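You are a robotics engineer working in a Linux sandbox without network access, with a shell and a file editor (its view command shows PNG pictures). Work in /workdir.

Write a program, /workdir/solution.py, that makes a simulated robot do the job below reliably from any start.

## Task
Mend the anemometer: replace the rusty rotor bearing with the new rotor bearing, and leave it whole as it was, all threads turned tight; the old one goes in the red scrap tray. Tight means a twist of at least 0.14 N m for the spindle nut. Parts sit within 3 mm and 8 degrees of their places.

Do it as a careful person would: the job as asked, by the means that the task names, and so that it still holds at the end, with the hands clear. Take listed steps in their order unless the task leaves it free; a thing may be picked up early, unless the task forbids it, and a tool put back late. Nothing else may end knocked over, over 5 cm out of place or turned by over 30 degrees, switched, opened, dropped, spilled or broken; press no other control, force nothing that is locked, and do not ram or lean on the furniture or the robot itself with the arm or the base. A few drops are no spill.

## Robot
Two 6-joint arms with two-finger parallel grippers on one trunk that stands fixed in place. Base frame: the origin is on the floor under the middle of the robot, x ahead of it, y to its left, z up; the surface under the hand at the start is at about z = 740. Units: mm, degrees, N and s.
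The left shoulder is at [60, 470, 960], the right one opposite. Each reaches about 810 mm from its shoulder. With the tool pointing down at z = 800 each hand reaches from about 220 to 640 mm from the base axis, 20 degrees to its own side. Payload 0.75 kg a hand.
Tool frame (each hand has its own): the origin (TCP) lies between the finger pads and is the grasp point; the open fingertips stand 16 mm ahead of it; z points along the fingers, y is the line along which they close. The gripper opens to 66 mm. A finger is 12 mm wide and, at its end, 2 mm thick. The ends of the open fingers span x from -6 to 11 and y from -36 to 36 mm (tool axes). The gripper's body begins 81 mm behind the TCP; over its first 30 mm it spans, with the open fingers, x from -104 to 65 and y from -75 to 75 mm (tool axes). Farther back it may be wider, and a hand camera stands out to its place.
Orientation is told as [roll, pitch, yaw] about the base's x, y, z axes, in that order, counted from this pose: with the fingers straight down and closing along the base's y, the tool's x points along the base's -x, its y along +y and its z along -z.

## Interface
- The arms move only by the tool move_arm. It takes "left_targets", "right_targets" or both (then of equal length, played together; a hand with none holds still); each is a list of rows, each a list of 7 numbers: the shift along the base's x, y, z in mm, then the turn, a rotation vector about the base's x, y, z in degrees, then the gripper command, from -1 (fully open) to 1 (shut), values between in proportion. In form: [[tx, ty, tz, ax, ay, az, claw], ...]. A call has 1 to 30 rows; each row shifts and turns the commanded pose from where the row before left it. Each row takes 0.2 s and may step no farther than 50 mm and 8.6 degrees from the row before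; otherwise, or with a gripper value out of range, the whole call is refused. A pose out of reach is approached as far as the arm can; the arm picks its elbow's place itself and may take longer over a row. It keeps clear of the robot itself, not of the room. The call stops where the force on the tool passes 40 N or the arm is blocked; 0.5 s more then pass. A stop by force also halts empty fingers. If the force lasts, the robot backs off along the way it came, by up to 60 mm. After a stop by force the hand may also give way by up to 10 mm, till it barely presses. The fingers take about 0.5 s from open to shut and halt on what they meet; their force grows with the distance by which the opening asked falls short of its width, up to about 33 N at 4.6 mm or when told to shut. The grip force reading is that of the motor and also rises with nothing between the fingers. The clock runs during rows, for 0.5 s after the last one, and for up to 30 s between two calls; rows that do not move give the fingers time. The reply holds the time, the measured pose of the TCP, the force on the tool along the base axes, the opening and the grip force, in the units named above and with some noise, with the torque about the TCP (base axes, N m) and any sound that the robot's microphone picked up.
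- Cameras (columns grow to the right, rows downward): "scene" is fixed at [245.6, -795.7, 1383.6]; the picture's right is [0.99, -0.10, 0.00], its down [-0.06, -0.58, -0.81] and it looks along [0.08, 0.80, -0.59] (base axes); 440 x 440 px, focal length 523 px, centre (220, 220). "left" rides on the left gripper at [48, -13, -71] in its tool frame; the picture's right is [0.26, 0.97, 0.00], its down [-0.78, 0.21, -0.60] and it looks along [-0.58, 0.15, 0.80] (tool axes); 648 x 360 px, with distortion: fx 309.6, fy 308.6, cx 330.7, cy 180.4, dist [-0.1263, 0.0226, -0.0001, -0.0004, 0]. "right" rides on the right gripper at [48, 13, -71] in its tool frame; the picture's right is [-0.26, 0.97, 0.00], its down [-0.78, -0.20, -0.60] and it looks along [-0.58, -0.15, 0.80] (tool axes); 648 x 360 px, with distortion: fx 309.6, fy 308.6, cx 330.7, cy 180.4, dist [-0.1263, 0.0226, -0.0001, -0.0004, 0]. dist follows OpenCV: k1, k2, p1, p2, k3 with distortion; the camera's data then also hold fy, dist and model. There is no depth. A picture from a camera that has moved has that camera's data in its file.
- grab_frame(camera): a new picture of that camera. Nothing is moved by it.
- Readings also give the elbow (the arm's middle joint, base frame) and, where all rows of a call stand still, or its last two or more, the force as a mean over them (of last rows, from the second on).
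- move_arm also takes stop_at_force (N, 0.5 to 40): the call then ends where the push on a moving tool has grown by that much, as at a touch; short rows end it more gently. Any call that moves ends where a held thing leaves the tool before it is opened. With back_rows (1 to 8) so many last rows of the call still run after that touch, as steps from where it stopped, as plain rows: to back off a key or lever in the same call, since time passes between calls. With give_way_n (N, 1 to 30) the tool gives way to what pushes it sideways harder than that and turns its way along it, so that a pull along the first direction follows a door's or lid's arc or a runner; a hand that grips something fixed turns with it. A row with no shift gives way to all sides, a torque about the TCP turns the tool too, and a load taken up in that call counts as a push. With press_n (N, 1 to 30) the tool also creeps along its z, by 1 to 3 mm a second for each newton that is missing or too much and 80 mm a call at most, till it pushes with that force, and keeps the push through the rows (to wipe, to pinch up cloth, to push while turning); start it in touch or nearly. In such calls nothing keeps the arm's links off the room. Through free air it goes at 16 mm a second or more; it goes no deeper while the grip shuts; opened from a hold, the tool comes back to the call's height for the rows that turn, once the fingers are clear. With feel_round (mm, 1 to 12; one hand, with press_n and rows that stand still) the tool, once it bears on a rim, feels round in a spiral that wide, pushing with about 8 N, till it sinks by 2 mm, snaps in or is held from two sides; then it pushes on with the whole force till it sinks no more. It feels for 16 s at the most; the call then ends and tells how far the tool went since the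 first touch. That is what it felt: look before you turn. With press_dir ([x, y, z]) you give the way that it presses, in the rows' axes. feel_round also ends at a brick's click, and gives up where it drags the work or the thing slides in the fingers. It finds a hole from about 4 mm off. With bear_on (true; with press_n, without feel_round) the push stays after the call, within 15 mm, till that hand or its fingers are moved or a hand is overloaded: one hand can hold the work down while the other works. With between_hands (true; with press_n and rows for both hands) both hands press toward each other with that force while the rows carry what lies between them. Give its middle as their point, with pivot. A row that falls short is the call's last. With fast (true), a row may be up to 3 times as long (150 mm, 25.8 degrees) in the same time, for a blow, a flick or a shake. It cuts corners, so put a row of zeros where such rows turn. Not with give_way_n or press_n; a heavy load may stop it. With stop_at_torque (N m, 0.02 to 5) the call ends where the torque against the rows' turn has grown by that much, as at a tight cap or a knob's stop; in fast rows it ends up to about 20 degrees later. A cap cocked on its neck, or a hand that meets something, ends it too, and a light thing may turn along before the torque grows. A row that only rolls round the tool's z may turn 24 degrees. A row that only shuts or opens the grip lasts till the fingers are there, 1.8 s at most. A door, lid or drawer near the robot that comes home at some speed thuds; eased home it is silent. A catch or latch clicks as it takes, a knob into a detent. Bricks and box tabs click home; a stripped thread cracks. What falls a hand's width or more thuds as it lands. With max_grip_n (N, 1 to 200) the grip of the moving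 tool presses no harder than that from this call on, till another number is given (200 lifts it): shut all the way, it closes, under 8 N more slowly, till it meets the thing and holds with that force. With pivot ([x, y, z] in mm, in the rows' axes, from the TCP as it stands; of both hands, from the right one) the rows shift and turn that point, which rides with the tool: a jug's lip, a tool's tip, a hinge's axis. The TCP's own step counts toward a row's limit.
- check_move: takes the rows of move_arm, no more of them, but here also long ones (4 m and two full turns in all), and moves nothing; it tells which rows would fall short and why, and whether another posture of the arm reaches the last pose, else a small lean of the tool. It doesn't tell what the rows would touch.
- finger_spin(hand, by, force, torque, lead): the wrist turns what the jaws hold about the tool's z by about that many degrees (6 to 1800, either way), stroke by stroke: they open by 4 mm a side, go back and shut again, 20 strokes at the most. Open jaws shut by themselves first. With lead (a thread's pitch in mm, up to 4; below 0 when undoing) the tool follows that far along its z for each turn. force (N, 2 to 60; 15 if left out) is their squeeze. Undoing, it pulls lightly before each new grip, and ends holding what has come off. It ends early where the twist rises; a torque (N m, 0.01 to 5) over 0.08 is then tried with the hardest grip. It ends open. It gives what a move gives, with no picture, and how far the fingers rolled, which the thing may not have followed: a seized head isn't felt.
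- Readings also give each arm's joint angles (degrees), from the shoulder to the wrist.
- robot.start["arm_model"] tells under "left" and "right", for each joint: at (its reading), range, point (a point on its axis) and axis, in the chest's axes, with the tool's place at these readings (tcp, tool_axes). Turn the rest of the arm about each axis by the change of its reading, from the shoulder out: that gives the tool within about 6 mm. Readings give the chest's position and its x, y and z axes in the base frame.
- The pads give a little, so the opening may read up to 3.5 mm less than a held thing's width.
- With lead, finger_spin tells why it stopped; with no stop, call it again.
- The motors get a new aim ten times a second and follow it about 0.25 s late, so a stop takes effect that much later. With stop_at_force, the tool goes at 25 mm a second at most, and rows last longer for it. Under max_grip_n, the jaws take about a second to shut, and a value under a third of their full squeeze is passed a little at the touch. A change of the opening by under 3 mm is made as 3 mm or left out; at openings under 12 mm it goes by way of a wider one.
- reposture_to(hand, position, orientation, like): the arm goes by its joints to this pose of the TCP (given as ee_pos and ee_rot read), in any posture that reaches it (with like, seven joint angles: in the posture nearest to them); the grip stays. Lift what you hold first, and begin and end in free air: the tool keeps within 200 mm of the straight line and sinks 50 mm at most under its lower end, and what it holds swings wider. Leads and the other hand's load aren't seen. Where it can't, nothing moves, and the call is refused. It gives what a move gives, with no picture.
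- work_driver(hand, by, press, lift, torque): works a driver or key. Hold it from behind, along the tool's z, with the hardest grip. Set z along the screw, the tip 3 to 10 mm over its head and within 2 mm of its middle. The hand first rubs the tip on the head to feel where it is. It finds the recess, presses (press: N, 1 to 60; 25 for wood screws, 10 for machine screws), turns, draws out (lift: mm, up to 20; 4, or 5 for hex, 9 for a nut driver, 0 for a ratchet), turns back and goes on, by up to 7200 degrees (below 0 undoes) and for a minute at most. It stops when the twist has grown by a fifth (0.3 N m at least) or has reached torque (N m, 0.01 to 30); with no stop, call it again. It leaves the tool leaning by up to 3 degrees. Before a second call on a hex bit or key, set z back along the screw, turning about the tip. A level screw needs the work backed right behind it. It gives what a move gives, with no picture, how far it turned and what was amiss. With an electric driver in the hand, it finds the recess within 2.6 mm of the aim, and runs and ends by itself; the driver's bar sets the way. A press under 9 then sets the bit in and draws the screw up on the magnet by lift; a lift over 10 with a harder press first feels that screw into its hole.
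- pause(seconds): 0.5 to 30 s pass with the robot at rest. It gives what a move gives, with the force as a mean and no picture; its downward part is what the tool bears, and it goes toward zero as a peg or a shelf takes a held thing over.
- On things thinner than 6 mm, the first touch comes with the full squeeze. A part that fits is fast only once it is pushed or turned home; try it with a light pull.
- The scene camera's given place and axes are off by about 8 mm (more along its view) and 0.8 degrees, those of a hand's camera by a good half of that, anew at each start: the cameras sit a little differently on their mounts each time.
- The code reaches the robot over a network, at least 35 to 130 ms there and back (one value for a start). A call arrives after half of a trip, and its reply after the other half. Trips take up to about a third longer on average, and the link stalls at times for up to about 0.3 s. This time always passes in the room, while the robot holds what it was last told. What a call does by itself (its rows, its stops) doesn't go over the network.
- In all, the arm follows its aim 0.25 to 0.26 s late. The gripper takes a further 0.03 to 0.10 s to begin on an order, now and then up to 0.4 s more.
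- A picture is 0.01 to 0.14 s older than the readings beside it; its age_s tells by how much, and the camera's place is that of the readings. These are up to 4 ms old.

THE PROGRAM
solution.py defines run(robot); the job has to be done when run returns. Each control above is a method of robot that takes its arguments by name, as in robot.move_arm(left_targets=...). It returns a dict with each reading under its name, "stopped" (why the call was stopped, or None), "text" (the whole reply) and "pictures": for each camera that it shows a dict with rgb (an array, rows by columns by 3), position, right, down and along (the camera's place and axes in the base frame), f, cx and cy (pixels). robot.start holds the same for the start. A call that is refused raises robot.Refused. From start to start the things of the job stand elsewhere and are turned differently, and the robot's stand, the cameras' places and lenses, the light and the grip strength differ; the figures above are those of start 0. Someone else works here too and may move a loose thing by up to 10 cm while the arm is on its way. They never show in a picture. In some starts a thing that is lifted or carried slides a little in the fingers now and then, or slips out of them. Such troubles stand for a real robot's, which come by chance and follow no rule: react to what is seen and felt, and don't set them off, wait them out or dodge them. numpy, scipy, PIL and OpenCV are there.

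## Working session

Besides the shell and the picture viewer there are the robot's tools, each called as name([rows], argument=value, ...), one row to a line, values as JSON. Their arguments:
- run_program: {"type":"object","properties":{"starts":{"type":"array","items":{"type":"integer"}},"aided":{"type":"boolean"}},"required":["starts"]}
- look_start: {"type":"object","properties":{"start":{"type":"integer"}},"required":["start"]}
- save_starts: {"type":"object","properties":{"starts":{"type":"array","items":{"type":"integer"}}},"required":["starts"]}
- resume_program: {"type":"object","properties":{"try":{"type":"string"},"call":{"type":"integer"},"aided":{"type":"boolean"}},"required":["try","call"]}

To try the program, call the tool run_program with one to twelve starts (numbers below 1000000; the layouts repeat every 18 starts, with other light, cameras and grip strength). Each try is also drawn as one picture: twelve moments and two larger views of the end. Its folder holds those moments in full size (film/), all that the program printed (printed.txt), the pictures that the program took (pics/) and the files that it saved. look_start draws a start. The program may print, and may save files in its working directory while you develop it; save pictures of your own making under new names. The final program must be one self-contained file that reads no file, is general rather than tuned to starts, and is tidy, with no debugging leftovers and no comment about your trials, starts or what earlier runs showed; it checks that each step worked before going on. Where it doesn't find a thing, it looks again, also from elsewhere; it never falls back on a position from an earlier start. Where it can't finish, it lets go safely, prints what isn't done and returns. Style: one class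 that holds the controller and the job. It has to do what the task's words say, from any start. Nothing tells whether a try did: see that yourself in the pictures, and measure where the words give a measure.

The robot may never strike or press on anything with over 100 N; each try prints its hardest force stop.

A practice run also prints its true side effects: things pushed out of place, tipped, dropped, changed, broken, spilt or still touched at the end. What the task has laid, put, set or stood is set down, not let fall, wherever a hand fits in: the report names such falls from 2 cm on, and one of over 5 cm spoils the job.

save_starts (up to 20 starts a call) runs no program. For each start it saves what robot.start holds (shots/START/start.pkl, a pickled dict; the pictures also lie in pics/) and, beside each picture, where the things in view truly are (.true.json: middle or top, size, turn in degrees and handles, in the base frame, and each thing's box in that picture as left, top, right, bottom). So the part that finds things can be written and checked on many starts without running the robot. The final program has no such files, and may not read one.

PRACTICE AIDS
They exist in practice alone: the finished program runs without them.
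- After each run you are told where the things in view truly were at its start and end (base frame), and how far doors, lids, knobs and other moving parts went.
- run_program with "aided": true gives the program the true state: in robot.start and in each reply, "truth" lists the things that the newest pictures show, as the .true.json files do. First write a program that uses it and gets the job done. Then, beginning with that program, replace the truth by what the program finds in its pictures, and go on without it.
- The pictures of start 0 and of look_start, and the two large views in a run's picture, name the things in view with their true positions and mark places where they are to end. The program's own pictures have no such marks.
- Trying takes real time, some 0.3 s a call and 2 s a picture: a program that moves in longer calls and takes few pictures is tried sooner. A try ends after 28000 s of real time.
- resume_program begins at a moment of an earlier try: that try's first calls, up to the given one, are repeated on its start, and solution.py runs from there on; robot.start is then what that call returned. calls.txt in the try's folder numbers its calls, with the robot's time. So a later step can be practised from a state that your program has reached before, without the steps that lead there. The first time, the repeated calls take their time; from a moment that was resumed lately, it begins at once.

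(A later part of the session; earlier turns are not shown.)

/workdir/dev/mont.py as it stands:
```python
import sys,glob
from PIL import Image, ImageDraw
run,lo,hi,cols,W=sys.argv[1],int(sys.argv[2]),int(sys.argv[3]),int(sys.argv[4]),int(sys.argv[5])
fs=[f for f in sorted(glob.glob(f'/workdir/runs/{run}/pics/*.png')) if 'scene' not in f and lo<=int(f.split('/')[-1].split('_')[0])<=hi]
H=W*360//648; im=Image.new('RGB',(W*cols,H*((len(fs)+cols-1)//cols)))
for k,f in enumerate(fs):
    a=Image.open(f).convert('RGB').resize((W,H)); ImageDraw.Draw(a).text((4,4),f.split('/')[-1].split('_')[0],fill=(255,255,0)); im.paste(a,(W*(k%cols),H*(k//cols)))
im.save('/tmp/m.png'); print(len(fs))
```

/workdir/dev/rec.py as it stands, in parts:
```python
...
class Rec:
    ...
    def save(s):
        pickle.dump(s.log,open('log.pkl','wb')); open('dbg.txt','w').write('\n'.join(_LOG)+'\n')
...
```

```bash
cd /workdir; sed -n 1,26p solution.py; sed -n 234,276p solution.py; sed -n 781,1110p solution.py
```

```text
"""Mend the anemometer: change its rusty rotor bearing for the new one.

The working arm calibrates itself on the anemometer, whose shape is known. Every part is then
found by fitting its outline to the hand camera's pictures, on the board and in the fingers.
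Lengths are in mm; poses are 4 x 4 matrices.
"""
from collections import Counter, namedtuple
from contextlib import suppress
from itertools import product
from types import SimpleNamespace

import cv2
import numpy as np
from scipy.optimize import least_squares
from scipy.spatial import cKDTree
from scipy.spatial.transform import Rotation

# ---------------------------------------------------------------------------------------------
# Poses
# ---------------------------------------------------------------------------------------------

UP = np.array([0.0, 0.0, 1.0])
FINGERS_DOWN = np.diag([-1.0, 1.0, -1.0])
DEG = np.pi / 180


# The body is a column on a plate, which lies loose between four rails on the board.
PLATE = slab([-45.4, -45.4, 0], [45.4, 45.4, 7.7], "plate")
SHAPES = {
    "body": [PLATE, *rails_shape(), *column_shape()],
    "rails": rails_shape(),
    "column": column_shape(),
    "tray": [slab([-54.7, -44.7, 0], [54.7, 44.7, 27], "red"), slab([-54.8, -44.8, 0], [54.8, 44.8, 1], "red")],
    "rusty bearing": bearing_shape("rust", "old seal"),
    "new bearing": bearing_shape("steel", "seal"),
    "rotor": rotor_shape(),
    "cowl": cowl_shape(),
    "nut": nut_shape(),
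}

# A part's seat on the spindle, its height and its width between the fingers; how far above its
# underside the fingertips reach in an upright grip, and the middle of the band that they hold;
# and the tilts at which it can rest, each with how far off it may be let go and still settle there.
Part = namedtuple("Part", "seat height width fingertips waist tilts")
PARTS = {
    "rusty bearing": Part(62, 14, 27, 3, 7, {0: 30, 90: 20}),
    "new bearing": Part(62, 14, 27, 3, 7, {0: 30, 90: 20}),
    "rotor": Part(76, 20, 33, 7, 5, {0: 80, 180: 12}),
    "cowl": Part(96, 14, 37, 2, 5.5, {0: 30, 90: 7, 180: 20}),
    "nut": Part(110, 20, 26.5, 4, 14.8, {0: 20, 57: 9, 90: 18, 180: 20}),
}
ASSEMBLY = ("new bearing", "rotor", "cowl", "nut")
SPINDLE_TOP = 121
THREAD_LENGTH = 8
THREAD_PITCH = 1.25
BOARD_HEIGHT = 750
BOARD_CORNERS = np.array([[-190, -360], [130, 360]])
BOARD_THICKNESS = 10
TRAY_FLOOR = 4
TRAY_INSIDE = np.array([49, 39])
PLATE_TOP = 10
PLATE_EDGE = 50
FINGERTIP = 16.4
FINGERTIP_CORNERS = np.array([[-2, 0, FINGERTIP], [8, 0, FINGERTIP]])
FULL_OPENING = 66
LEANS = range(-40, 49, 8)
ROTOR_LEANS = range(-48, 65, 8)


class Mender:
    """Drives one arm through the repair while the other waits aside.

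    A step that can be tried again raises InterruptedError; any other error ends the job.
    """

    def __init__(self, robot):
        self.robot = robot
        self.reply = robot.start
        self.claws = {"left": -1.0, "right": -1.0}
        self.body = None
        self.stack = {name: frame(None, UP * PARTS[name].seat) for name in ("rusty bearing", "rotor", "cowl", "nut")}
        self.loose, self.missing, self.tumbled, self.decoys = {}, {}, set(), []
        self.held = self.grasp = None
        self.fetches = Counter()
        self.seated, self.scrapped = 0, False
        self.rotor_yaw = self.rising = self.sinking = 0.0
        self.use("right")

    # -- readings -----------------------------------------------------------------------------

    def use(self, hand):
        """Work with this hand from now on; it is not calibrated yet."""
        start = self.robot.start
        self.hand = hand
        self.side = 1 if hand == "left" else -1
        self.chain = arm_chain(start, hand)
        self.shoulder = self.chain.points[1]
        self.errors = np.zeros(6)
        self.aim = self.read_pose(self.reply)
        self.given_mount = inverse(self.read_pose(start)) @ make_view(start["pictures"][hand]).pose
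        self.mount = self.given_mount

    def read(self, name):
        return self.reply[f"{self.hand}_{name}"]

    def read_pose(self, reply):
        rotation = Rotation.from_euler("xyz", reply[self.hand + "_ee_rot"], degrees=True).as_matrix()
        return frame(rotation @ FINGERS_DOWN, reply[self.hand + "_ee_pos"])

    def joints(self):
        """The motors' angles, made finer by the reading of the tool's pose."""
        coarse = np.radians(self.read("joint angles"))[JOINTS]
        pose, jacobian = forward(self.chain, coarse)
        weights = np.r_[[10.0] * 3, [25 / DEG] * 3]
        rows = np.vstack([jacobian * weights[:, None], np.eye(6) * 5 / DEG])
        miss = np.r_[offset(self.read_pose(self.reply), pose) * weights, np.zeros(6)]
        return coarse + np.linalg.lstsq(rows, miss, rcond=None)[0]

    def lag(self):
        """How far the motors trail their aims."""
        joints = self.joints()
        aims = solve_joints(self.chain, self.aim, joints)
        return np.zeros(6) if aims is None else aims - joints

    def tool(self):
        """Where the tool truly is."""
        return forward(self.chain, self.joints() + self.errors)[0]

    def outward(self, place):
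        return bearing_of(place - self.shoulder)

    def swing(self, pose):
        """How far the camera faces away from straight out."""
        return wrap(yaw_of(pose) + 180 - self.outward(pose[:3, 3]))

    def push(self):
        """How hard the tool presses down, beyond the joints' friction."""
        return self.read("force")[2] - self.sinking

    def pull(self):
        return self.rising - self.read("force")[2]

    # -- motion -------------------------------------------------------------------------------

    def call(self, name, **arguments):
        try:
            self.reply = getattr(self.robot, name)(**arguments)
        except self.robot.Refused as refusal:
            raise InterruptedError(f"the robot refused a move: {refusal}") from refusal
        return self.reply

    def play(self, steps, **options):
        """Send shifts and rotation vectors as rows; False if the robot stopped them."""
        rows = [[*map(float, step[:3]), *map(float, np.degrees(step[3:])), self.claws[self.hand]] for step in steps]
        for first in range(0, len(rows), 30):
            reply = self.call("move_arm", **{self.hand + "_targets": rows[first:first + 30]}, **options)
            stopped = reply["stopped"] or "out of reach" in reply["text"]
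            for step in steps[first:first + 30]:
                self.aim = frame(turn(step[3:]) @ self.aim[:3, :3], self.aim[:3, 3] + step[:3])
            if stopped:
                self.aim = self.read_pose(self.reply)
            self.check_hold()
            if stopped:
                return False
        return True

    def check_hold(self):
        if self.held and self.read("gripper_width") < PARTS[self.held].width - 14:
            name = self.held
            self.lose(name)
            raise InterruptedError(f"the {name} slipped out of the fingers")

    def swing_to(self, goal):
        """Go by the joints, in free air; afterwards the commanded pose is known exactly."""
        joints = self.joints_for(goal)
        self.aim = forward(self.chain, joints)[0]
        angles = Rotation.from_matrix(self.aim[:3, :3] @ FINGERS_DOWN).as_euler("xyz", degrees=True)
        self.call("reposture_to", hand=self.hand, position=self.aim[:3, 3].tolist(), orientation=angles.tolist(),
                  like=np.insert(np.degrees(joints), 2, 0).tolist())

    def roll(self, degrees, pace=20, rise=0.0, **options):
        """Turn the last joint; positive is anticlockwise from above."""
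        count = int(np.ceil(abs(degrees) / pace))
        lift = self.steps_to(self.joints(), shifted(self.tool(), UP * rise), 50)[0][0]
        step = (lift + np.r_[0, 0, 0, -self.aim[:3, 2] * degrees * DEG]) / count
        return self.play([step] * count + [np.zeros(6)] * 2, **options)

    def set_opening(self, opening):
        claw = float(np.clip(1 - 2 * opening / FULL_OPENING, -1, 1))
        if claw != self.claws[self.hand]:
            self.claws[self.hand] = claw
            self.play([np.zeros(6)] * 3)

    def joints_for(self, goal):
        """The motors' angles at which the tool truly stands at the goal; None if out of reach."""
        near = np.radians([-self.side * self.outward(goal[:3, 3]), 25, 70, 0, 85, self.side * self.swing(goal)])
        joints, (x, _, z) = solve_joints(self.chain, goal, near), apply(goal, [[0, 0, -90], [0, 0, -190]]).T
        if joints is None or ((x < STAND_FRONT) & (z < BOARD_HEIGHT + 200)).any():
            return None
        low, high = np.degrees(self.chain.limits.T)
        low, high = np.maximum(low + [5, 3, 24, 5, 3, 5], HANDY_POSTURES[0]), np.minimum(high - 3, HANDY_POSTURES[1])
        angles = np.degrees(joints - self.errors)
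        return joints - self.errors if ((angles > low) & (angles < high)).all() else None

    def within_reach(self, pose):
        """The pose, with the fingertips swung out, in or down as far as is needed to get there."""
        axis = spin(self.outward(pose[:3, 3])) @ [0, -DEG, 0]
        droop = np.cross(pose[:3, 2], -UP)
        for share, lean in product((0, 0.25, 0.5, 1), sorted(range(-45, 46, 3), key=abs)):
            leaning = frame(turn(axis * lean) @ turn(droop * share) @ pose[:3, :3], pose[:3, 3])
            if self.joints_for(leaning) is not None:
                return leaning
        raise InterruptedError("a place is out of the arm's reach")

    def step_between(self, start, end):
        return offset(forward(self.chain, end)[0], forward(self.chain, start)[0])

    def steps_to(self, joints, goal, pace):
        """Rows that take the tool straight to the goal, and the joints there."""
        start = forward(self.chain, joints + self.errors)[0]
        way = offset(goal, start)
        count = int(max(1, np.ceil(np.linalg.norm(way[:3]) / pace), np.ceil(np.linalg.norm(way[3:]) / (7 * DEG))))
        steps, lag = [], self.lag()
        for share in np.arange(1, count + 1) / count:
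            pose = frame(turn(way[3:] * share) @ start[:3, :3], start[:3, 3] + way[:3] * share)
            solved = solve_joints(self.chain, pose, joints + self.errors)
            if solved is None:
                raise InterruptedError("the way leads out of the arm's reach")
            before, joints = joints, solved - self.errors
            steps.append(self.step_between(before + lag, joints + lag))
        return steps, joints

    def go(self, *goals, pace=25, rest=0, **options):
        """Move through the goals in straight lines."""
        joints, steps = self.joints(), []
        for goal in goals:
            more, joints = self.steps_to(joints, goal, pace)
            steps += more
        if not self.play(steps + [np.zeros(6)] * rest, **options):
            raise InterruptedError("the arm was stopped on its way")

    def aloft(self, pose):
        hanging = 45 if self.held == "rotor" and abs(upright_lean(self.grasp)) > 20 else 0
        return shifted(pose, UP * max(0, self.body[2, 3] + CRUISE_HEIGHT + hanging - pose[2, 3]))

    def travel(self, goal):
        """Rise, cross over everything on the board and come down to the goal."""
        start = self.tool()
        way = offset(goal, start)
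        if np.linalg.norm(way[:2]) < 12 and np.linalg.norm(way[3:]) < 20 * DEG:
            return self.go(goal)
        ends = np.array([np.r_[self.aloft(pose)[:3, 3], self.swing(pose)] for pose in (start, goal)])
        count = int(max(np.linalg.norm(ends[1, :3] - ends[0, :3]) / 100, abs(ends[1, 3] - ends[0, 3]) / 60)) + 1
        crossing = [tool_pose(end[:3], self.outward(end[:3]) + end[3]) for end in np.linspace(*ends, count + 1)]
        return self.go(*map(self.within_reach, [self.aloft(start), *crossing, self.aloft(goal)]), goal)

    def miss(self, goal, point):
        """What a point of the tool lacks of its place in the goal, and the tool of its orientation."""
        pose = self.tool()
        return np.r_[apply(goal, point) - apply(pose, point), offset(goal, pose)[3:]]

    def trim(self, point, shift, rotation, rise=0.0):
        """A small move of a point of the tool.

        The shift is made by the elbow and the wrist alone, as the big joints stick and then jump.
        """
        pose, jacobian = forward(self.chain, self.joints() + self.errors)
        jacobian[:3] += np.cross(jacobian[3:].T, pose[:3, :3] @ point).T
        change = np.linalg.solve(jacobian, np.r_[UP * rise, rotation])
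        fine = np.linalg.solve(jacobian[:3, 2:5], shift)
        change[2:5] += fine / max(1, np.abs(fine).max() / (7 * DEG))
        aims = self.joints() + self.lag()
        step = self.step_between(aims, aims + change)
        count = int(max(np.linalg.norm(step[:3]) / 6, np.linalg.norm(step[3:]) / (5 * DEG))) + 1
        if not self.play([step / count] * count + [np.zeros(6)]):
            raise InterruptedError("the arm met something")

    def settle(self, goal, point=np.zeros(3), across=1.0, height=2.0, tilt=1.0, tries=8):
        """Bring a point of the tool to its place in the goal against the joints' friction."""
        for _ in range(tries):
            miss = self.miss(goal, point)
            if self.push() > 8:
                miss[2] = max(miss[2], 0)
            if (np.hypot(*miss[:2]) < across and abs(miss[2]) < height and np.hypot(*miss[3:5]) < tilt * DEG
                    and abs(miss[5]) < 3 * DEG):
                return
            if np.linalg.norm(miss[:3]) > 20 or np.linalg.norm(miss[3:]) > 8 * DEG:
                self.go(goal, rest=1)
            else:
                rotation = np.r_[beyond(miss[3:5], 0.7 * tilt * DEG), beyond(miss[5:], DEG)]
                self.trim(point, 0.85 * np.r_[miss[:2], beyond(miss[2:3], height / 3)], rotation)

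    # -- what is where ------------------------------------------------------------------------

    def guided(self):
        """The pose of the part that the hand holds or pushes."""
        return self.tool() @ self.grasp

    def pose_of(self, name):
        if name == self.held:
            return self.guided()
        return self.body @ self.stack[name] if name in self.stack else self.loose[name]

    def height_of(self, name):
        """How far the part's underside is above the board."""
        return self.pose_of(name)[2, 3] - self.body[2, 3]

    def axis(self, height, yaw):
        """The pose of a part on the spindle."""
        return self.body @ frame(spin(yaw - yaw_of(self.body)), UP * height)

    def on_spindle(self, pose):
        x, y, z = apply(inverse(self.body), pose[:3, 3])
        return np.hypot(x, y) < 5 and z < SPINDLE_TOP - 1.8

    def put_in_stack(self, name, pose):
        self.loose.pop(name, None)
        self.missing.pop(name, None)
        self.stack[name] = frame(spin(yaw_of(pose) - yaw_of(self.body)), UP * (pose[2, 3] - self.body[2, 3]))

    def lose(self, name):
        """Note that a thing is no longer where it was."""
        self.missing[name] = self.pose_of(name)[:3, 3]
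        self.loose.pop(name, None)
        self.stack.pop(name, None)
        if name in PARTS:
            self.tumbled.add(name)
        if name == self.held:
            self.held = None

    def doubt(self, name):
        """Note that what was taken for a loose thing is not it, so that the next search passes it over."""
        self.decoys += self.things(name in self.loose and name)
        self.lose(name)

    def forget_board(self):
        """Note that the loose things may all have been moved."""
        self.missing.update({name: self.loose.pop(name)[:3, 3] for name in list(self.loose)})

    def from_spindle(self, place):
        return np.linalg.norm((place - self.body[:3, 3])[:2])

    def assembly(self, core="body"):
        """The body, or its column alone, with the parts that are on it, in the body's frame."""
        return SHAPES[core] + [solid for name, pose in self.stack.items() for solid in moved(SHAPES[name], pose)]

    def things(self, *names):
        return [(SHAPES[name], self.body if name == "body" else self.pose_of(name)) for name in names if name]

    def all_but(self, *names):
        """The shapes and poses of all other known things that are not in the hand."""
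        return self.things(*(name for name in ("body", *self.stack, *self.loose) if name not in names))

    def obstacles(self, things):
        """Points on these things, and on slopes behind and beside the board, where other things may stand."""
        (near, _), (far, end) = BOARD_CORNERS
        slopes = [[far + 20 + z / 2, y, z] for y in range(-500, 501, 20) for z in range(40, 301, 20)]
        slopes += [[x, side * (end + 20 + z / 2), z]
                   for x in range(near, far + 150, 20) for z in range(40, 301, 20) for side in (-1, 1)]
        return np.vstack([apply(self.body, slopes)] + [apply(pose, outline_of(shape)) for shape, pose in things])

    def on_board(self, points, margin=0):
        flat = apply(inverse(self.body), points)[..., :2]
        return ((flat > BOARD_CORNERS[0] + margin) & (flat < BOARD_CORNERS[1] - margin)).all(-1)

    def ground_at(self, place, name=None):
        """The height and the stuff of what a thing at this place lies on."""
        level = self.body[2, 3]
        if name in ("tray", "rotor"):
            return level, "board"
        if "tray" in self.loose and (np.abs(apply(inverse(self.loose["tray"]), place)[:2]) < TRAY_INSIDE).all():
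            return level + TRAY_FLOOR, "red"
        if np.abs(apply(inverse(self.body), place)[:2]).max() < PLATE_EDGE:
            return level + PLATE_TOP, "plate"
        return level - (0 if self.on_board(place) else BOARD_THICKNESS), "board"

    # -- looking ------------------------------------------------------------------------------

    def look(self):
        """A picture from the working hand, with the camera's true pose and the fingers hidden."""
        self.call("pause", seconds=0.5)
        self.check_hold()
        view = make_view(self.robot.grab_frame(camera=self.hand)["pictures"][self.hand])
        view.joints, view.opening = self.joints(), self.read("gripper_width")
        return self.placed(view)

    def placed(self, view):
        view.tool = forward(self.chain, view.joints + self.errors)[0]
        view.pose = view.tool @ self.mount
        view.hidden[:] = 0
        for side in (-1, 1):
            hide(view, apply(view.tool, np.vstack(finger_lines(view.opening, side, 70))), 5)
        return view

    def see_rotor(self, view, wide=False):
        """Bring the yaw of the rotor on the spindle up to date."""
        view = without(view, *self.things(*(name for name in self.stack if name != "rotor")))
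        pose, prior = self.pose_of("rotor"), beliefs(1, [0.5, 0.5, 10])
        found = fit(view, SHAPES["rotor"], pose, prior)
```

```bash
cd /workdir; ls runs/057_start154/pics/*.png | sed 's/.*\///' | tr '\n' ' '; echo; python3 dev/mont.py 057_start154 325 375 5 380; cp /tmp/m.png /tmp/a.png; python3 dev/mont.py 057_start157 190 520 9 210; cp /tmp/m.png /tmp/b.png; python3 -c "
from PIL import Image
a=Image.open('/tmp/a.png');b=Image.open('/tmp/b.png')
m=Image.new('RGB',(max(a.width,b.width),a.height+b.height+10));m.paste(a,(0,0));m.paste(b,(0,a.height+10));m.save('/tmp/m.png')"
```

```text
000_left.png 000_right.png 000_scene.png 004_scene.png 009_right.png 013_right.png 016_right.png 020_right.png 023_right.png 027_right.png 030_right.png 034_right.png 048_right.png 052_right.png 057_right.png 114_right.png 116_right.png 121_right.png 126_right.png 139_right.png 144_right.png 149_right.png 156_right.png 164_right.png 170_right.png 173_right.png 187_right.png 192_right.png 197_right.png 206_right.png 209_right.png 214_right.png 217_right.png 222_right.png 225_right.png 230_right.png 234_right.png 249_right.png 254_right.png 259_right.png 263_right.png 268_right.png 272_right.png 277_right.png 282_right.png 286_right.png 290_right.png 295_right.png 299_right.png 303_right.png 308_right.png 312_right.png 316_right.png 320_right.png 324_right.png 327_right.png 330_right.png 333_right.png 354_right.png 357_right.png 362_right.png 377_right.png 390_right.png 397_right.png 429_right.png 433_right.png 446_right.png 468_right.png 484_right.png 487_right.png 492_right.png 504_right.png 519_right.png 533_right.png 536_right.png 540_right.png 553_right.png 566_right.png 616_right.png 
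6
44
```

View /tmp/m.png

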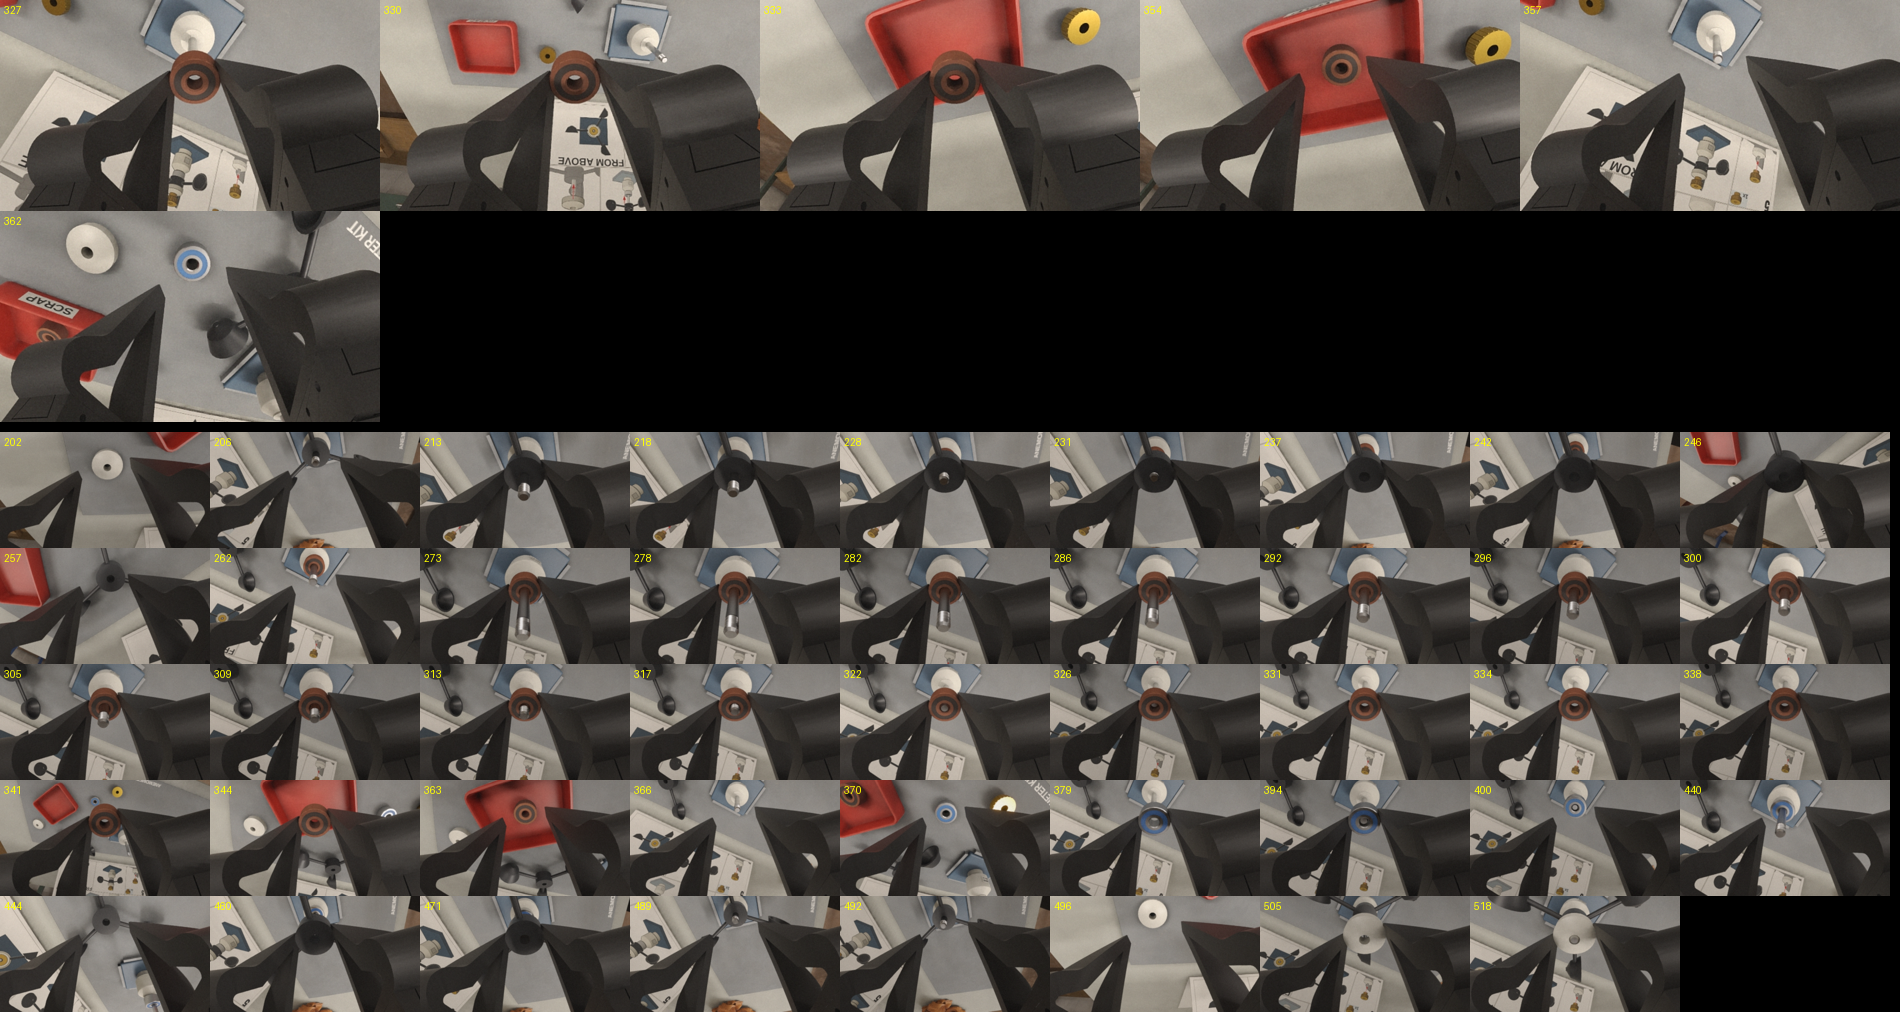

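```bash
cd /workdir; sed -n 1395,1498p solution.py; grep -n "rotor_yaw" solution.py; cat dev/mk.sh dev/e7.py dev/ed1.py
```

```text
    # -- taking and setting down --------------------------------------------------------------

    def grips(self, name, pose, swing):
        """The ways to take a part, each with its cost: first those that let the hand set it upright."""
        yaws, leans = self.outward(pose[:3, 3]) + np.arange(-135, 136, 15), LEANS
        if name == "rotor" and tilt_of(pose) > 90:
            yaws, leans = yaw_of(pose) + np.array([0, 120, 240]), (0, 8, 16, -8, -16, -48)
        elif name == "rotor":
            yaws, leans = yaw_of(pose) + np.array([60, 180, 300]), (0, 8, 16, -8, -16)
        elif 25 < tilt_of(pose) < 155:
            yaws = bearing_of(pose[:3, 2]) + np.array([0, 180])
        grips = []
        for yaw, lean in product(yaws, (0,) if name in self.stack else leans):
            grip = grip_pose(name, pose, yaw, lean)
            cost = 0.3 * abs(lean) + 8 * (lean != 0) + 0.03 * abs(self.swing(grip) - swing)
            if name != "rusty bearing":
                ways = ways_down(name, grasp_of(name, grip, pose))
                cost += min(abs(way.tilt) + 0.5 * way.fall + max(0, abs(way.lean) - 32) / 3 for way in ways)
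            grips.append((cost, grip))
        return sorted(grips, key=lambda entry: entry[0])

    def clearance(self, name, grip, points, least):
        """The hand's distance from the points on its way to the grip and back; None if too small or out of reach."""
        clearance = np.inf
        for back, rise in product((0, 38), range(0, 121, 30)):
            pose = shifted(backed(grip, back), UP * rise)
            clearance = min(clearance, hand_clearance(pose, PARTS[name].width + 14, points))
            if clearance < least:
                return None
        near = grip, backed(grip, 20), shifted(grip, UP * 45)
        return clearance if all(self.joints_for(pose) is not None for pose in near) else None

    def plan_grip(self, name, swing=0.0, gone=()):
        """The best grip that is within reach and clear of other things, but for those gone; None if there is none."""
        pose = self.pose_of(name)
        points = self.obstacles(self.things(*self.loose) if name in self.stack else self.all_but(name, *gone))
        middle = middle_of(name, pose)
        above = points[points[:, 2] > middle[2] + 40] - middle
        if np.hypot(*above[:, :2].T).min() < PARTS[name].width / 2 + 2:
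            return None
        best, least = None, np.inf
        for cost, grip in self.grips(name, pose, swing):
            if cost > least:
                break
            clearance = self.clearance(name, grip, points, 0.5)
            if clearance is not None and cost + max(0, 12 - clearance) < least:
                best, least = grip, cost + max(0, 12 - clearance)
        return best

    def approach(self, name):
        """Hover near the part and see where it is now; gives the grip."""
        grip = self.plan_grip(name)
        for _ in range(4):
            if grip is None:
                break
            self.travel(self.within_reach(backed(grip, 38)))
            self.set_opening(PARTS[name].width + 14)
            view = self.look()
            seen = self.see_body(view) if name in self.stack else self.see_again(view, name)
            if name in self.missing:
                raise InterruptedError(f"the {name} is no longer in its place")
            planned, grip = grip, self.plan_grip(name, self.swing(grip))
            if seen and grip is not None and np.linalg.norm(offset(grip, planned)[3:]) < 20 * DEG:
                return grip
        raise InterruptedError(f"the {name} cannot be got at")

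    def close_on(self, name):
        """Shut the fingers on the part that stands between them."""
        self.set_opening(0)
        if abs(self.read("gripper_width") - PARTS[name].width) > 4:
            self.doubt(name)
            raise InterruptedError(f"the fingers did not close on the {name}")
        self.grasp = grasp_of(name, self.tool(), self.pose_of(name))
        self.stack.pop(name, None)
        self.loose.pop(name, None)
        self.held, self.decoys = name, []

    def take(self, name):
        grip = self.approach(name)
        self.go(backed(grip, 20), backed(grip, 4), pace=10)
        self.settle(grip)
        if self.tool()[2, 3] > grip[2, 3] + 6:
            self.forget_board()
            raise InterruptedError(f"the fingers met something on their way to the {name}")
        self.close_on(name)

    def nudge(self, goal, rise, slack):
        """Move the guided part up or down a little, and toward the goal's axis where it is off by over the slack."""
        miss = offset(goal, self.guided())
        shift = np.clip(0.8 * beyond(miss[:2], slack), -6, 6)
        rotation = np.r_[beyond(miss[3:5], 1.5 * DEG), beyond(miss[5:], DEG) * (self.held == "rotor")]
        self.trim(self.grasp[:3, 3], np.r_[shift, 0], np.clip(0.7 * rotation, -3 * DEG, 3 * DEG), rise)

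    def lower(self, goal, force, slack):
        """Lower the guided part along the goal's axis till it is pushed back with this force; gives the height left."""
        for _ in range(50):
            left = self.guided()[2, 3] - goal[2, 3]
            if self.push() > force or left < -3:
                break
            self.nudge(goal, -np.clip(left / 2, 2.5, 5), slack)
        return left

    def ease_off(self):
        """Take the pressure off the guided part."""
797:        self.rotor_yaw = self.rising = self.sinking = 0.0
1384:        self.rotor_yaw = yaw_of(self.stack["rotor"])
1783:            return straight + wrap(yaw_of(self.body) + self.rotor_yaw - straight, 120)
1871:        return wrap(self.rotor_yaw - yaw_of(self.stack["rotor"]), 120)
1890:            self.roll(wrap(self.rotor_yaw + yaw_of(self.body) - yaw_of(self.guided()), 120), 5)
#!/bin/bash
cd /workdir/dev; cat p1_geometry.py p2_shapes.py p3_vision.py p4_job.py > core.py
if [ -n "$1" ]; then cat core.py rec.py "$@" > ../solution.py; else cp core.py ../solution.py; fi
python3 -m py_compile ../solution.py
def mark(m,tag): m.call('pause',seconds=0.5); keep(m,tag)
def job(robot):
    Mender(robot).mend()
import re
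def sub(path, old, new, count=1):
    s=open(path).read()
    assert s.count(old)>=1, ("missing", old[:80])
    assert count!=1 or s.count(old)==1, ("many", old[:80])
    open(path,'w').write(s.replace(old,new))
def between(path, a, b, new):
    s=open(path).read()
    i=s.index(a); j=s.index(b,i+1) if b else len(s)
    open(path,'w').write(s[:i]+new+s[j:])
```

```bash
cd /workdir; sed -n 361,378p solution.py; sed -n 434,492p solution.py; sed -n 1106,1194p solution.py; sed -n 1378,1393p solution.py; sed -n 1772,1830p solution.py; sed -n 1866,2005p solution.py
```

```text
def resting_poses(name, tilt, places, yaws=None):
    """The poses in which a loose thing can lie at these places, tipped over by the tilt."""
    tilted = frame(turn([0, tilt * DEG, 0]))
    tilted[:3, 3] = -middle_of(name, tilted)[0], 0, -lowest(SHAPES[name], tilted) if name in PARTS else 0
    if yaws is None and name in ("tray", "rotor"):
        yaws = range(0, 180, 15) if name == "tray" else range(0, 120, 10)
    elif yaws is None:
        yaws = range(0, 180 if "bearing" in name else 360, 24) if tilt % 180 else [0]
    return [frame(spin(yaw), place) @ tilted for place in places for yaw in yaws]


def settled_poses(name, pose, level):
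    """The poses into which a loose thing may have settled from this one."""
    tilt = min(PARTS[name].tilts if name in PARTS else (0,), key=lambda tilt: abs(tilt - tilt_of(pose)))
    yaws = bearing_of(pose[:3, 2]) + np.array([0, -15, 15]) if tilt % 180 else [yaw_of(pose) + tilt]
    return resting_poses(name, tilt, [[*middle_of(name, pose)[:2], level]], yaws)


def grip_pose(name, pose, yaw, lean=0.0):
    """Where the tool takes a part that is at this pose, with the fingertips clear of what it rests on."""
    part = PARTS[name]
    pads = apply(pose, UP * (part.fingertips + 5 if tilt_of(pose) < 25 else part.waist))
    grip = tool_pose(pads, yaw, lean) @ frame(None, [-1.8, 0, 5 - FINGERTIP])
    gap = apply(grip, FINGERTIP_CORNERS)[:, 2].min() - lowest(SHAPES[name][:2], pose)
    return shifted(grip, UP * max(0, 2 - gap))


def grasp_of(name, tool, pose):
    """A part's pose in the tool's frame once the fingers have squared it up; a bearing has no top or bottom."""
    seen, waist = inverse(tool) @ pose, UP * PARTS[name].waist
    rotation = turn([0, np.arctan2(seen[0, 2], seen[2, 2]), 0]) @ spin(180)
    if name == "rotor":
        rotation = rotation @ spin(wrap(yaw_of(rotation.T @ seen[:3, :3]), 120))
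    elif "bearing" in name and rotation[2, 2] > 0:
        rotation = rotation @ FINGERS_DOWN
    return frame(rotation, apply(seen, waist) * [1, 0, 1] - rotation @ waist)


def ways_down(name, grasp):
    """The leans of the tool at which a held part can be let go, the most nearly upright first.

    Each comes with the tilt at which the part then rests, signed as the lean that is still lacking,
    and with how far it has to settle.
    """
    ways, level, leans = [], upright_lean(grasp), ROTOR_LEANS if name == "rotor" else LEANS
    for (tilt, slack), side in product(PARTS[name].tilts.items(), (1, -1)):
        flat = wrap(level - side * tilt)
        for lean in [flat] + [lean for lean in leans if 20 < abs(lean) < abs(flat)]:
            if leans[0] - 1 < lean < leans[-1] + 1 and abs(lean - flat) <= slack and (side == 1 or tilt % 180):
                ways.append(SimpleNamespace(lean=lean, tilt=side * tilt, fall=abs(lean - flat)))
    return sorted(ways, key=lambda way: (abs(way.tilt), way.fall)) or [SimpleNamespace(lean=0, tilt=90, fall=45)]


def topples(name, pose):
    return name == "rotor" and 45 < tilt_of(pose) < 90


def landing(name, pose):
    """Where a part that is let go comes to rest; a rotor that stands on two cups sinks toward the third."""
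    if not topples(name, pose):
        return pose
    toward = unit(pose[:3, 2] * [-1, -1, 0])
    place = np.r_[pose[:2, 3], lowest(SHAPES[name], pose)] + 50 * toward
    return resting_poses(name, 0, [place], [bearing_of(toward)])[0]


def setting_pose(name, grasp, place, yaw, lean):
    """The held part's pose when it, or a fingertip, touches the ground at this place."""
    tool = tool_pose(np.zeros(3), yaw, lean)
    pose = tool @ grasp
    bottom = min(lowest(SHAPES[name], pose), apply(tool, FINGERTIP_CORNERS)[:, 2].min())
    return shifted(pose, place - np.r_[middle_of(name, pose)[:2], bottom])


# ---------------------------------------------------------------------------------------------
# Pictures
# ---------------------------------------------------------------------------------------------
    def see_rotor(self, view, wide=False):
        """Bring the yaw of the rotor on the spindle up to date."""
        view = without(view, *self.things(*(name for name in self.stack if name != "rotor")))
        pose, prior = self.pose_of("rotor"), beliefs(1, [0.5, 0.5, 10])
        found = fit(view, SHAPES["rotor"], pose, prior)
        if wide or found.match < 0.7:
            turned = [pose @ frame(spin(yaw)) for yaw in range(-60, 60, 4)]
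            found = search(view, SHAPES["rotor"], turned, 1, 3, prior, 3)
        if found is not None:
            self.stack["rotor"][:3, :3] = spin(yaw_of(inverse(self.body) @ found.pose))

    def see_body(self, view):
        """Bring the body's pose up to date; False if the picture does not show it."""
        view, expected = without(view, *self.things(self.held)), upright(self.body)
        prior = beliefs(4, [0.4, 0.4, 3])
        if "rotor" in self.stack:
            self.see_rotor(view)
        found = fit(view, self.assembly(), expected, prior)
        if found.match < 0.7:
            found = search(view, self.assembly(), [expected], 24, 2, prior, 3) or found
        if found.match > 0.6:
            self.body = found.pose
        return found.match > 0.6

    def see_column(self, view):
        """The pose of the body's column, which may have been dragged up and tilted; None if it is not seen."""
        view = without(view, *self.things(self.held))
        if "rotor" in self.stack:
            self.see_rotor(view)
        view.ground = "plate"
        lifted = [shifted(upright(self.body), UP * lift) for lift in (0, 4, 8, 12, 16)]
        found = search(view, self.assembly("column"), lifted, 14, 2, beliefs(4, [3, 3, 1]), 4)
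        return found and found.pose

    def see_plate(self, view):
        """The pose of the bare body's plate, on or between its rails."""
        column = self.see_column(view)
        turned = [] if column is None else [column @ frame(spin(yaw)) for yaw in range(-45, 45, 5)]
        found = turned and search(view, [PLATE, *SHAPES["column"]], turned, 1, 2, beliefs(2, [2, 2, 5]), 3)
        if not found:
            raise InterruptedError("the body cannot be made out")
        return found.pose

    def see_rails(self, view, plate):
        """Bring the body's place up to date from the rails alone, while its plate is at this pose."""
        view = without(view, (SHAPES["column"], plate))
        hide(view, apply(plate, outline_of([PLATE])), 1)
        found = fit(view, SHAPES["rails"], upright(self.body), beliefs(2, [0.4, 0.4, 2]))
        if found.match > 0.8:
            self.body = upright(found.pose)

    def see_held(self, view):
        """Bring the held part's pose in the fingers up to date; False if the picture does not show it."""
        shape, guess = SHAPES[self.held], view.tool @ self.grasp
        prior = beliefs([4, 0.5, 4], [0.6, 6, 5])
        found = fit(view, shape, guess, prior)
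        if found.match < 0.75:
            guesses = [guess @ twist([0, 0, z, 0, tilt * DEG, 0]) for z in range(-12, 13, 3) for tilt in (-20, 0, 20)]
            other = search(view, shape, guesses, 9, 1.5, prior, 4)
            found = other if other is not None and other.match > found.match else found
        if found.match > 0.5:
            self.grasp = inverse(view.tool) @ found.pose
        return found.match > 0.5

    def see_on_spindle(self, view, name):
        """Look for a part anywhere along the spindle; True if it is there."""
        yaws = [yaw_of(self.pose_of(name))] if name in self.stack else range(0, 120, 10) if name == "rotor" else [0]
        poses = [self.axis(height, yaw) for height in range(PARTS[name].seat, SPINDLE_TOP, 3) for yaw in yaws]
        found = search(view, SHAPES[name], poses, 2, 1, beliefs([1, 1, 6], [4, 4, 10]), 4)
        if found is None or not self.on_spindle(found.pose):
            return False
        self.put_in_stack(name, found.pose)
        return True

    def fit_loose(self, view, name, poses, ground):
        """The best fit, if any, of a loose thing near these resting poses, which have the same tilt."""
        shape, axes, view.ground = SHAPES[name], np.kron(np.eye(2), poses[0][:3, :3]), ground[1]
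        prior = axes.T @ beliefs([8, 8, 1.5], [3, 3, 10] if 25 < tilt_of(poses[0]) < 155 else [1, 1, 10]) @ axes
        found = search(view, shape, poses, 16, 4 if is_large(shape) else 2, prior, 6)
        if found is None or not self.on_board(found.pose[:3, 3], -BEYOND_BOARD):
            return []
        found.merit -= 0.02 * abs(lowest(shape, found.pose) - lowest(shape, poses[0]))
        found.merit -= 0.02 * abs(self.ground_at(middle_of(name, found.pose), name)[0] - ground[0])
        return [found]

    def fit_any_way(self, view, name, places):
        """The fits of a loose thing near these places; one that has tumbled may lie any way up."""
        grounds, fits = [self.ground_at(place, name) for place in places], []
        for ground, tilt in product(set(grounds), PARTS[name].tilts if name in self.tumbled else (0,)):
                self.adjust(sightings, fingers)
                self.see_rotor(self.placed(view), wide=len(sightings) == 1)
            if len(sightings) == 8:
                break
        if len(sightings) < 5 or not fingers:
            raise RuntimeError("cannot see the anemometer well enough")
        self.rotor_yaw = yaw_of(self.stack["rotor"])

    def feel_friction(self):
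        """Learn what the force reads while the tool rises and sinks freely over the anemometer."""
        self.travel(self.viewpoint(0, 155, 0))
        readings = []
        for rise in (4, 4, 4, 4, -4, -4, -4, -4):
            self.go(shifted(self.tool(), UP * rise), pace=4, rest=1)
            readings.append(self.read("force")[2])
        self.rising, self.sinking = np.mean(readings[1:4]), np.mean(readings[5:])
            self.settle(grip)
            self.set_opening(0)
            self.lower_body()
            self.set_opening(FULL_OPENING)
            self.rise(80)
        raise RuntimeError("the body does not go back between its rails")

    def yaw_on_spindle(self, name):
        """The rotor goes back as it stood; the nut starts with the hand wound back for a stroke."""
        straight = self.outward(self.body[:3, 3]) + 180
        if name == "rotor":
            return straight + wrap(yaw_of(self.body) + self.rotor_yaw - straight, 120)
        return straight + (STROKE / 2 - 5 if name == "nut" else 0)

    def line_up(self, yaw, aside):
        """Bring the held part's bore to just above the spindle's tip; gives the axis to go down along."""
        name = self.held
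        self.travel(self.within_reach(self.axis(SPINDLE_TOP + 24, yaw) @ inverse(self.grasp)))
        self.settle(self.axis(SPINDLE_TOP + 20, yaw) @ inverse(self.grasp), self.grasp[:3, 3], 2.0, 5.0)
        view = self.look()
        if not self.see_held(view) or abs(upright_lean(self.grasp)) > 2 * MOST_LEAN:
            raise InterruptedError(f"the {name} does not sit well in the fingers")
        if not self.see_body(view):
            raise InterruptedError("the spindle cannot be made out")
        self.body = upright(self.body)
        axis = shifted(self.axis(0, yaw), aside)
        for _ in range(20):
            gap, miss = self.height_of(name) - SPINDLE_TOP, offset(axis, self.guided())
            lined_up = np.hypot(*miss[:2]) < 0.7 and np.hypot(*miss[3:5]) < 2 * DEG
            if self.push() > 4 or gap < 1 or gap < 5 and lined_up:
                break
            self.nudge(axis, -4 if gap > 9 else -2 if gap > 5 else 0, 0.0)
        return axis

    def thread_on(self):
        """Slide the held part onto the spindle as far as it goes with a light push."""
        name = self.held
        yaw = self.yaw_on_spindle(name)
        depth = PARTS[name].seat + (THREAD_LENGTH - 2 if name == "nut" else 0)
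        for attempt in range(8):
            axis = self.line_up(yaw, spin(140 * attempt) @ [1.2 * (attempt > 1), 0, 0])
            self.lower(shifted(axis, UP * max(depth, SPINDLE_TOP - 10)), 4, 0.4)
            self.see_held(self.look())
            if self.on_spindle(self.guided()):
                if name != "nut":
                    self.lower(self.axis(depth, yaw), 7, 0.5)
                return
            self.ease_off()
            self.rise(20)
        raise RuntimeError(f"the {name} does not go onto the spindle")

    def press_home(self, name):
        """Push a part down onto its seat with the fingertips, one on each side of the spindle."""
        part, yaw = PARTS[name], yaw_of(self.tool())
        self.grasp = frame(np.diag([1.0, -1.0, -1.0]), [3, 0, FINGERTIP + part.height])
        above = self.axis(self.height_of(name) + 10, yaw) @ inverse(self.grasp)
        self.go(above, pace=10)
        self.settle(above, self.grasp[:3, 3], 1.5, 4.0, 1.5)
        self.set_opening(17)
            snug = resisted
        raise InterruptedError("the nut does not get tight")

    def rotor_turn(self):
        """How far the rotor on the spindle has to be turned to stand as it did."""
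        return wrap(self.rotor_yaw - yaw_of(self.stack["rotor"]), 120)

    def install(self, name):
        """Put a part on the spindle and see that it sits on its seat; one taken aslant is first stood up."""
        if not self.stack:
            self.seat_body()
        if name not in self.stack:
            self.fetch(name)
            if self.held != name or abs(upright_lean(self.grasp)) > MOST_LEAN:
                return
            self.thread_on()
        if name == "nut":
            self.screw_down()
        elif self.held:
            self.let_go()
        if name != "nut" and self.gap_under(name) > 1.5:
            self.press_home(name)
        if name == "rotor" and abs(self.rotor_turn()) > 4:
            self.take(name)
            self.roll(wrap(self.rotor_yaw + yaw_of(self.body) - yaw_of(self.guided()), 120), 5)
            self.let_go()
        if self.gap_under(name) > 1.8:
            raise InterruptedError(f"the {name} does not reach its seat")
        self.stack[name][2, 3] = PARTS[name].seat
        self.seated += 1

    # -- the job ------------------------------------------------------------------------------

    def is_astray(self, name):
        """Whether a loose part has to be moved before the work can go on."""
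        if name == "rusty bearing":
            return not self.scrapped
        return self.from_spindle(self.loose[name][:3, 3]) < UNDER_ROTOR

    def covers(self):
        """The parts on the spindle that overhang the board, or have to come off before those that do."""
        return [name for name in ASSEMBLY[1:] if name in self.stack]

    def fetch(self, name):
        """Lift a loose part, or else a part that bars the way to it."""
        self.fetches[name] += 1
        if self.fetches[name] > 10:
            raise RuntimeError(f"the {name} cannot be taken up the right way")
        place = self.loose[name][:3, 3]
        others = sorted(set(self.loose) - {name, "tray"}, key=lambda n: np.linalg.norm(self.loose[n][:3, 3] - place))
        for choice in [name] + [other for other in others if np.linalg.norm(self.loose[other][:3, 3] - place) < 140]:
            if self.plan_grip(name, gone=[choice]) is not None and self.plan_grip(choice) is not None:
                self.take(choice)
                return self.rise(40)
        if self.covers() and self.plan_grip(name, gone=self.covers() + others) is not None:
            return self.remove(self.covers()[-1])
        if name == "rusty bearing" and self.ground_at(place)[1] == "red":
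            self.scrapped = True
        else:
            self.doubt(name)

    def find_missing(self):
        """Search everywhere, also where something was passed over, and at last under the rotor."""
        doubted = bool(self.decoys)
        if self.survey():
            return
        self.decoys = []
        if doubted and self.survey():
            return
        if not self.covers():
            raise RuntimeError("cannot find the " + " and the ".join(self.missing))
        self.remove(self.covers()[-1])

    def step(self):
        """Do what the state of the work calls for next."""
        if self.held:
            return self.set_down()
        if self.missing:
            return self.find_missing()
        astray = [name for name in PARTS if name in self.loose and self.is_astray(name)]
        if astray:
            return self.fetch(astray[0])
        if self.seated > 1 and "nut" not in self.stack and abs(self.rotor_turn()) > 7:
            self.seated = 1
        top = max(self.stack, key=lambda name: PARTS[name].seat, default=None)
        if top is not None and top not in ASSEMBLY[:self.seated + 1] or "rusty bearing" in self.stack:
            return self.remove(top)
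        return self.install(ASSEMBLY[self.seated])

    def get_clear(self):
        """Leave a part that is on the spindle there, and rise from where the hand was stopped."""
        if self.held and self.on_spindle(self.guided()):
            self.let_go()
        if not self.held:
            self.set_opening(max(self.read("gripper_width"), 48))
        self.rise(40)
        self.go(self.within_reach(shifted(self.aloft(self.tool()), UP * 20)))
        self.swing_to(self.within_reach(self.tool()))

    def work(self):
        setbacks, upset = 0, False
        for _ in range(100):
            try:
                if upset:
                    self.get_clear()
                upset = False
                if self.seated == len(ASSEMBLY):
                    return self.rise(60)
                self.step()
            except InterruptedError:
                setbacks, upset = setbacks + 1, True
                if setbacks > 20:
                    raise
        raise RuntimeError("the work makes no headway")

    def give_up(self, trouble):
        """Put down what is held, get clear and tell what is left undone."""
        for action in (self.get_clear, lambda: self.held and self.set_down(), lambda: self.rise(60)):
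            with suppress(Exception):
                if self.body is not None:
                    action()
        undone = [f"the {name} is not fitted" for name in ASSEMBLY[self.seated:]]
        undone += [] if self.scrapped else ["the rusty bearing is not in the tray"]
        print(f"Stopped because {trouble}. Not done: {'; '.join(undone)}.")

    def mend(self):
        try:
            self.find_anemometer()
            self.calibrate()
            self.feel_friction()
            self.missing = {name: apply(self.body, [-130, self.side * 130, 0]) for name in ("tray", "new bearing")}
            self.survey()
            self.work()
            print("The anemometer has its new bearing, the nut is tight and the rusty bearing is in the tray.")
        except Exception as trouble:
            self.give_up(trouble)


def run(robot):
    Mender(robot).mend()
```

```bash
cd /workdir/dev; cp p4_job.py p4_job_056.txt; grep -n -A22 "def see_tray" p4_job.py; grep -n -B1 -A3 "cost = 0.3" p4_job.py; cat clean.py
```

```text
489:    def see_tray(self):
490-        """Look at the whole tray from beside it, as a part of it leaves its pose open."""
491-        for aside in (160, 190, -170):
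492-            place = self.loose["tray"][:3, 3]
493-            yaw = self.outward(place)
494-            self.travel(self.within_reach(tool_pose(place + spin(yaw) @ [-10, -self.side * aside, 240], yaw)))
495-            view = self.look()
496-            if self.held:
497-                self.see_held(view)
498-            if not self.see_loose(view, "tray"):
499-                self.lose("tray")
500-                break
501-            rim = pixels_of(view, apply(self.loose["tray"], outline_of(SHAPES["tray"])))
502-            L("  tray", aside, in_sight(without(view, *self.things(self.held)), rim).mean(), self.loose["tray"][:3, 3], yaw_of(self.loose["tray"]))
503-            if in_sight(without(view, *self.things(self.held)), rim).mean() > 0.95:
504-                break
505-
506-    def lookouts(self, near):
507-        """Poses from which the camera covers the board, the nearest to this place first."""
508-        for swing, across in ((0, (130, -50)), (70, (250, 130, 10, -110)), (-70, (250, 130, 10, -110))):
509-            targets = [apply(self.body, [x, self.side * y, 0]) for x in (-130, -40, 50) for y in across]
510-            for target in sorted(targets, key=lambda target: np.linalg.norm(target - near)):
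511-                yaw = yaw_of(self.body) + swing
659-            grip = grip_pose(name, pose, yaw, lean)
660:            cost = 0.3 * abs(lean) + 8 * (lean != 0) + 0.03 * abs(self.swing(grip) - swing)
661-            if name != "rusty bearing":
662-                ways = ways_down(name, grasp_of(name, grip, pose))
663-                cost += min(abs(way.tilt) + 0.5 * way.fall + max(0, abs(way.lean) - 32) / 3 for way in ways)
"""build ../solution.py without the logging"""
import re,ast,subprocess
src=''.join(open(f).read() for f in ('p1_geometry.py','p2_shapes.py','p3_vision.py','p4_job.py'))
out=[]
for line in src.split('\n'):
    s=line.strip()
    if re.match(r'(L|tr|keep|mark)\(',s) or re.match(r'if .*: L\(',s): continue
    if s.startswith('return mark('): line=line[:line.index('return')]+'return None'
    out.append(line)
src='\n'.join(out).rstrip()+'\n\n\ndef run(robot):\n    Mender(robot).mend()\n'
src=src.replace('except InterruptedError as setback:','except InterruptedError:')
src=re.sub(r'self\.remove\(top\)\n\s+return None','return self.remove(top)',src)
tree=ast.parse(src)
open('../solution.py','w').write(src); open('final.txt','w').write(src)
names={n.id for n in ast.walk(tree) if isinstance(n,ast.Name)}
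print('leftover',names&{'L','U','tr','keep','mark','traceback'})
import collections
loads=collections.Counter([n.id for n in ast.walk(tree) if isinstance(n,ast.Name) and isinstance(n.ctx,ast.Load)]+[n.attr for n in ast.walk(tree) if isinstance(n,ast.Attribute) and isinstance(n.ctx,ast.Load)])
for n in ast.walk(tree):
    if isinstance(n,ast.FunctionDef):
        if not loads[n.name] and n.name not in('run','__init__'): print('unused def',n.name)
        st={m.id for m in ast.walk(n) if isinstance(m,ast.Name) and isinstance(m.ctx,ast.Store)}|{a.arg for a in n.args.args}
        ld={m.id for m in ast.walk(n) if isinstance(m,ast.Name) and isinstance(m.ctx,ast.Load)}
        if st-ld-{'_'}: print('unused in',n.name,st-ld-{'_'})
for n in tree.body:
    if isinstance(n,ast.Assign) and not loads[n.targets[0].id]: print('unused const',n.targets[0].id)
    if isinstance(n,(ast.Import,ast.ImportFrom)):
        for a in n.names:
            if not loads[a.asname or a.name]: print('unused import',a.name)
for k,l in enumerate(src.split('\n')):
    if len(l)>120: print('long',k+1,len(l))
print(len(src.split('\n')),'lines')
```

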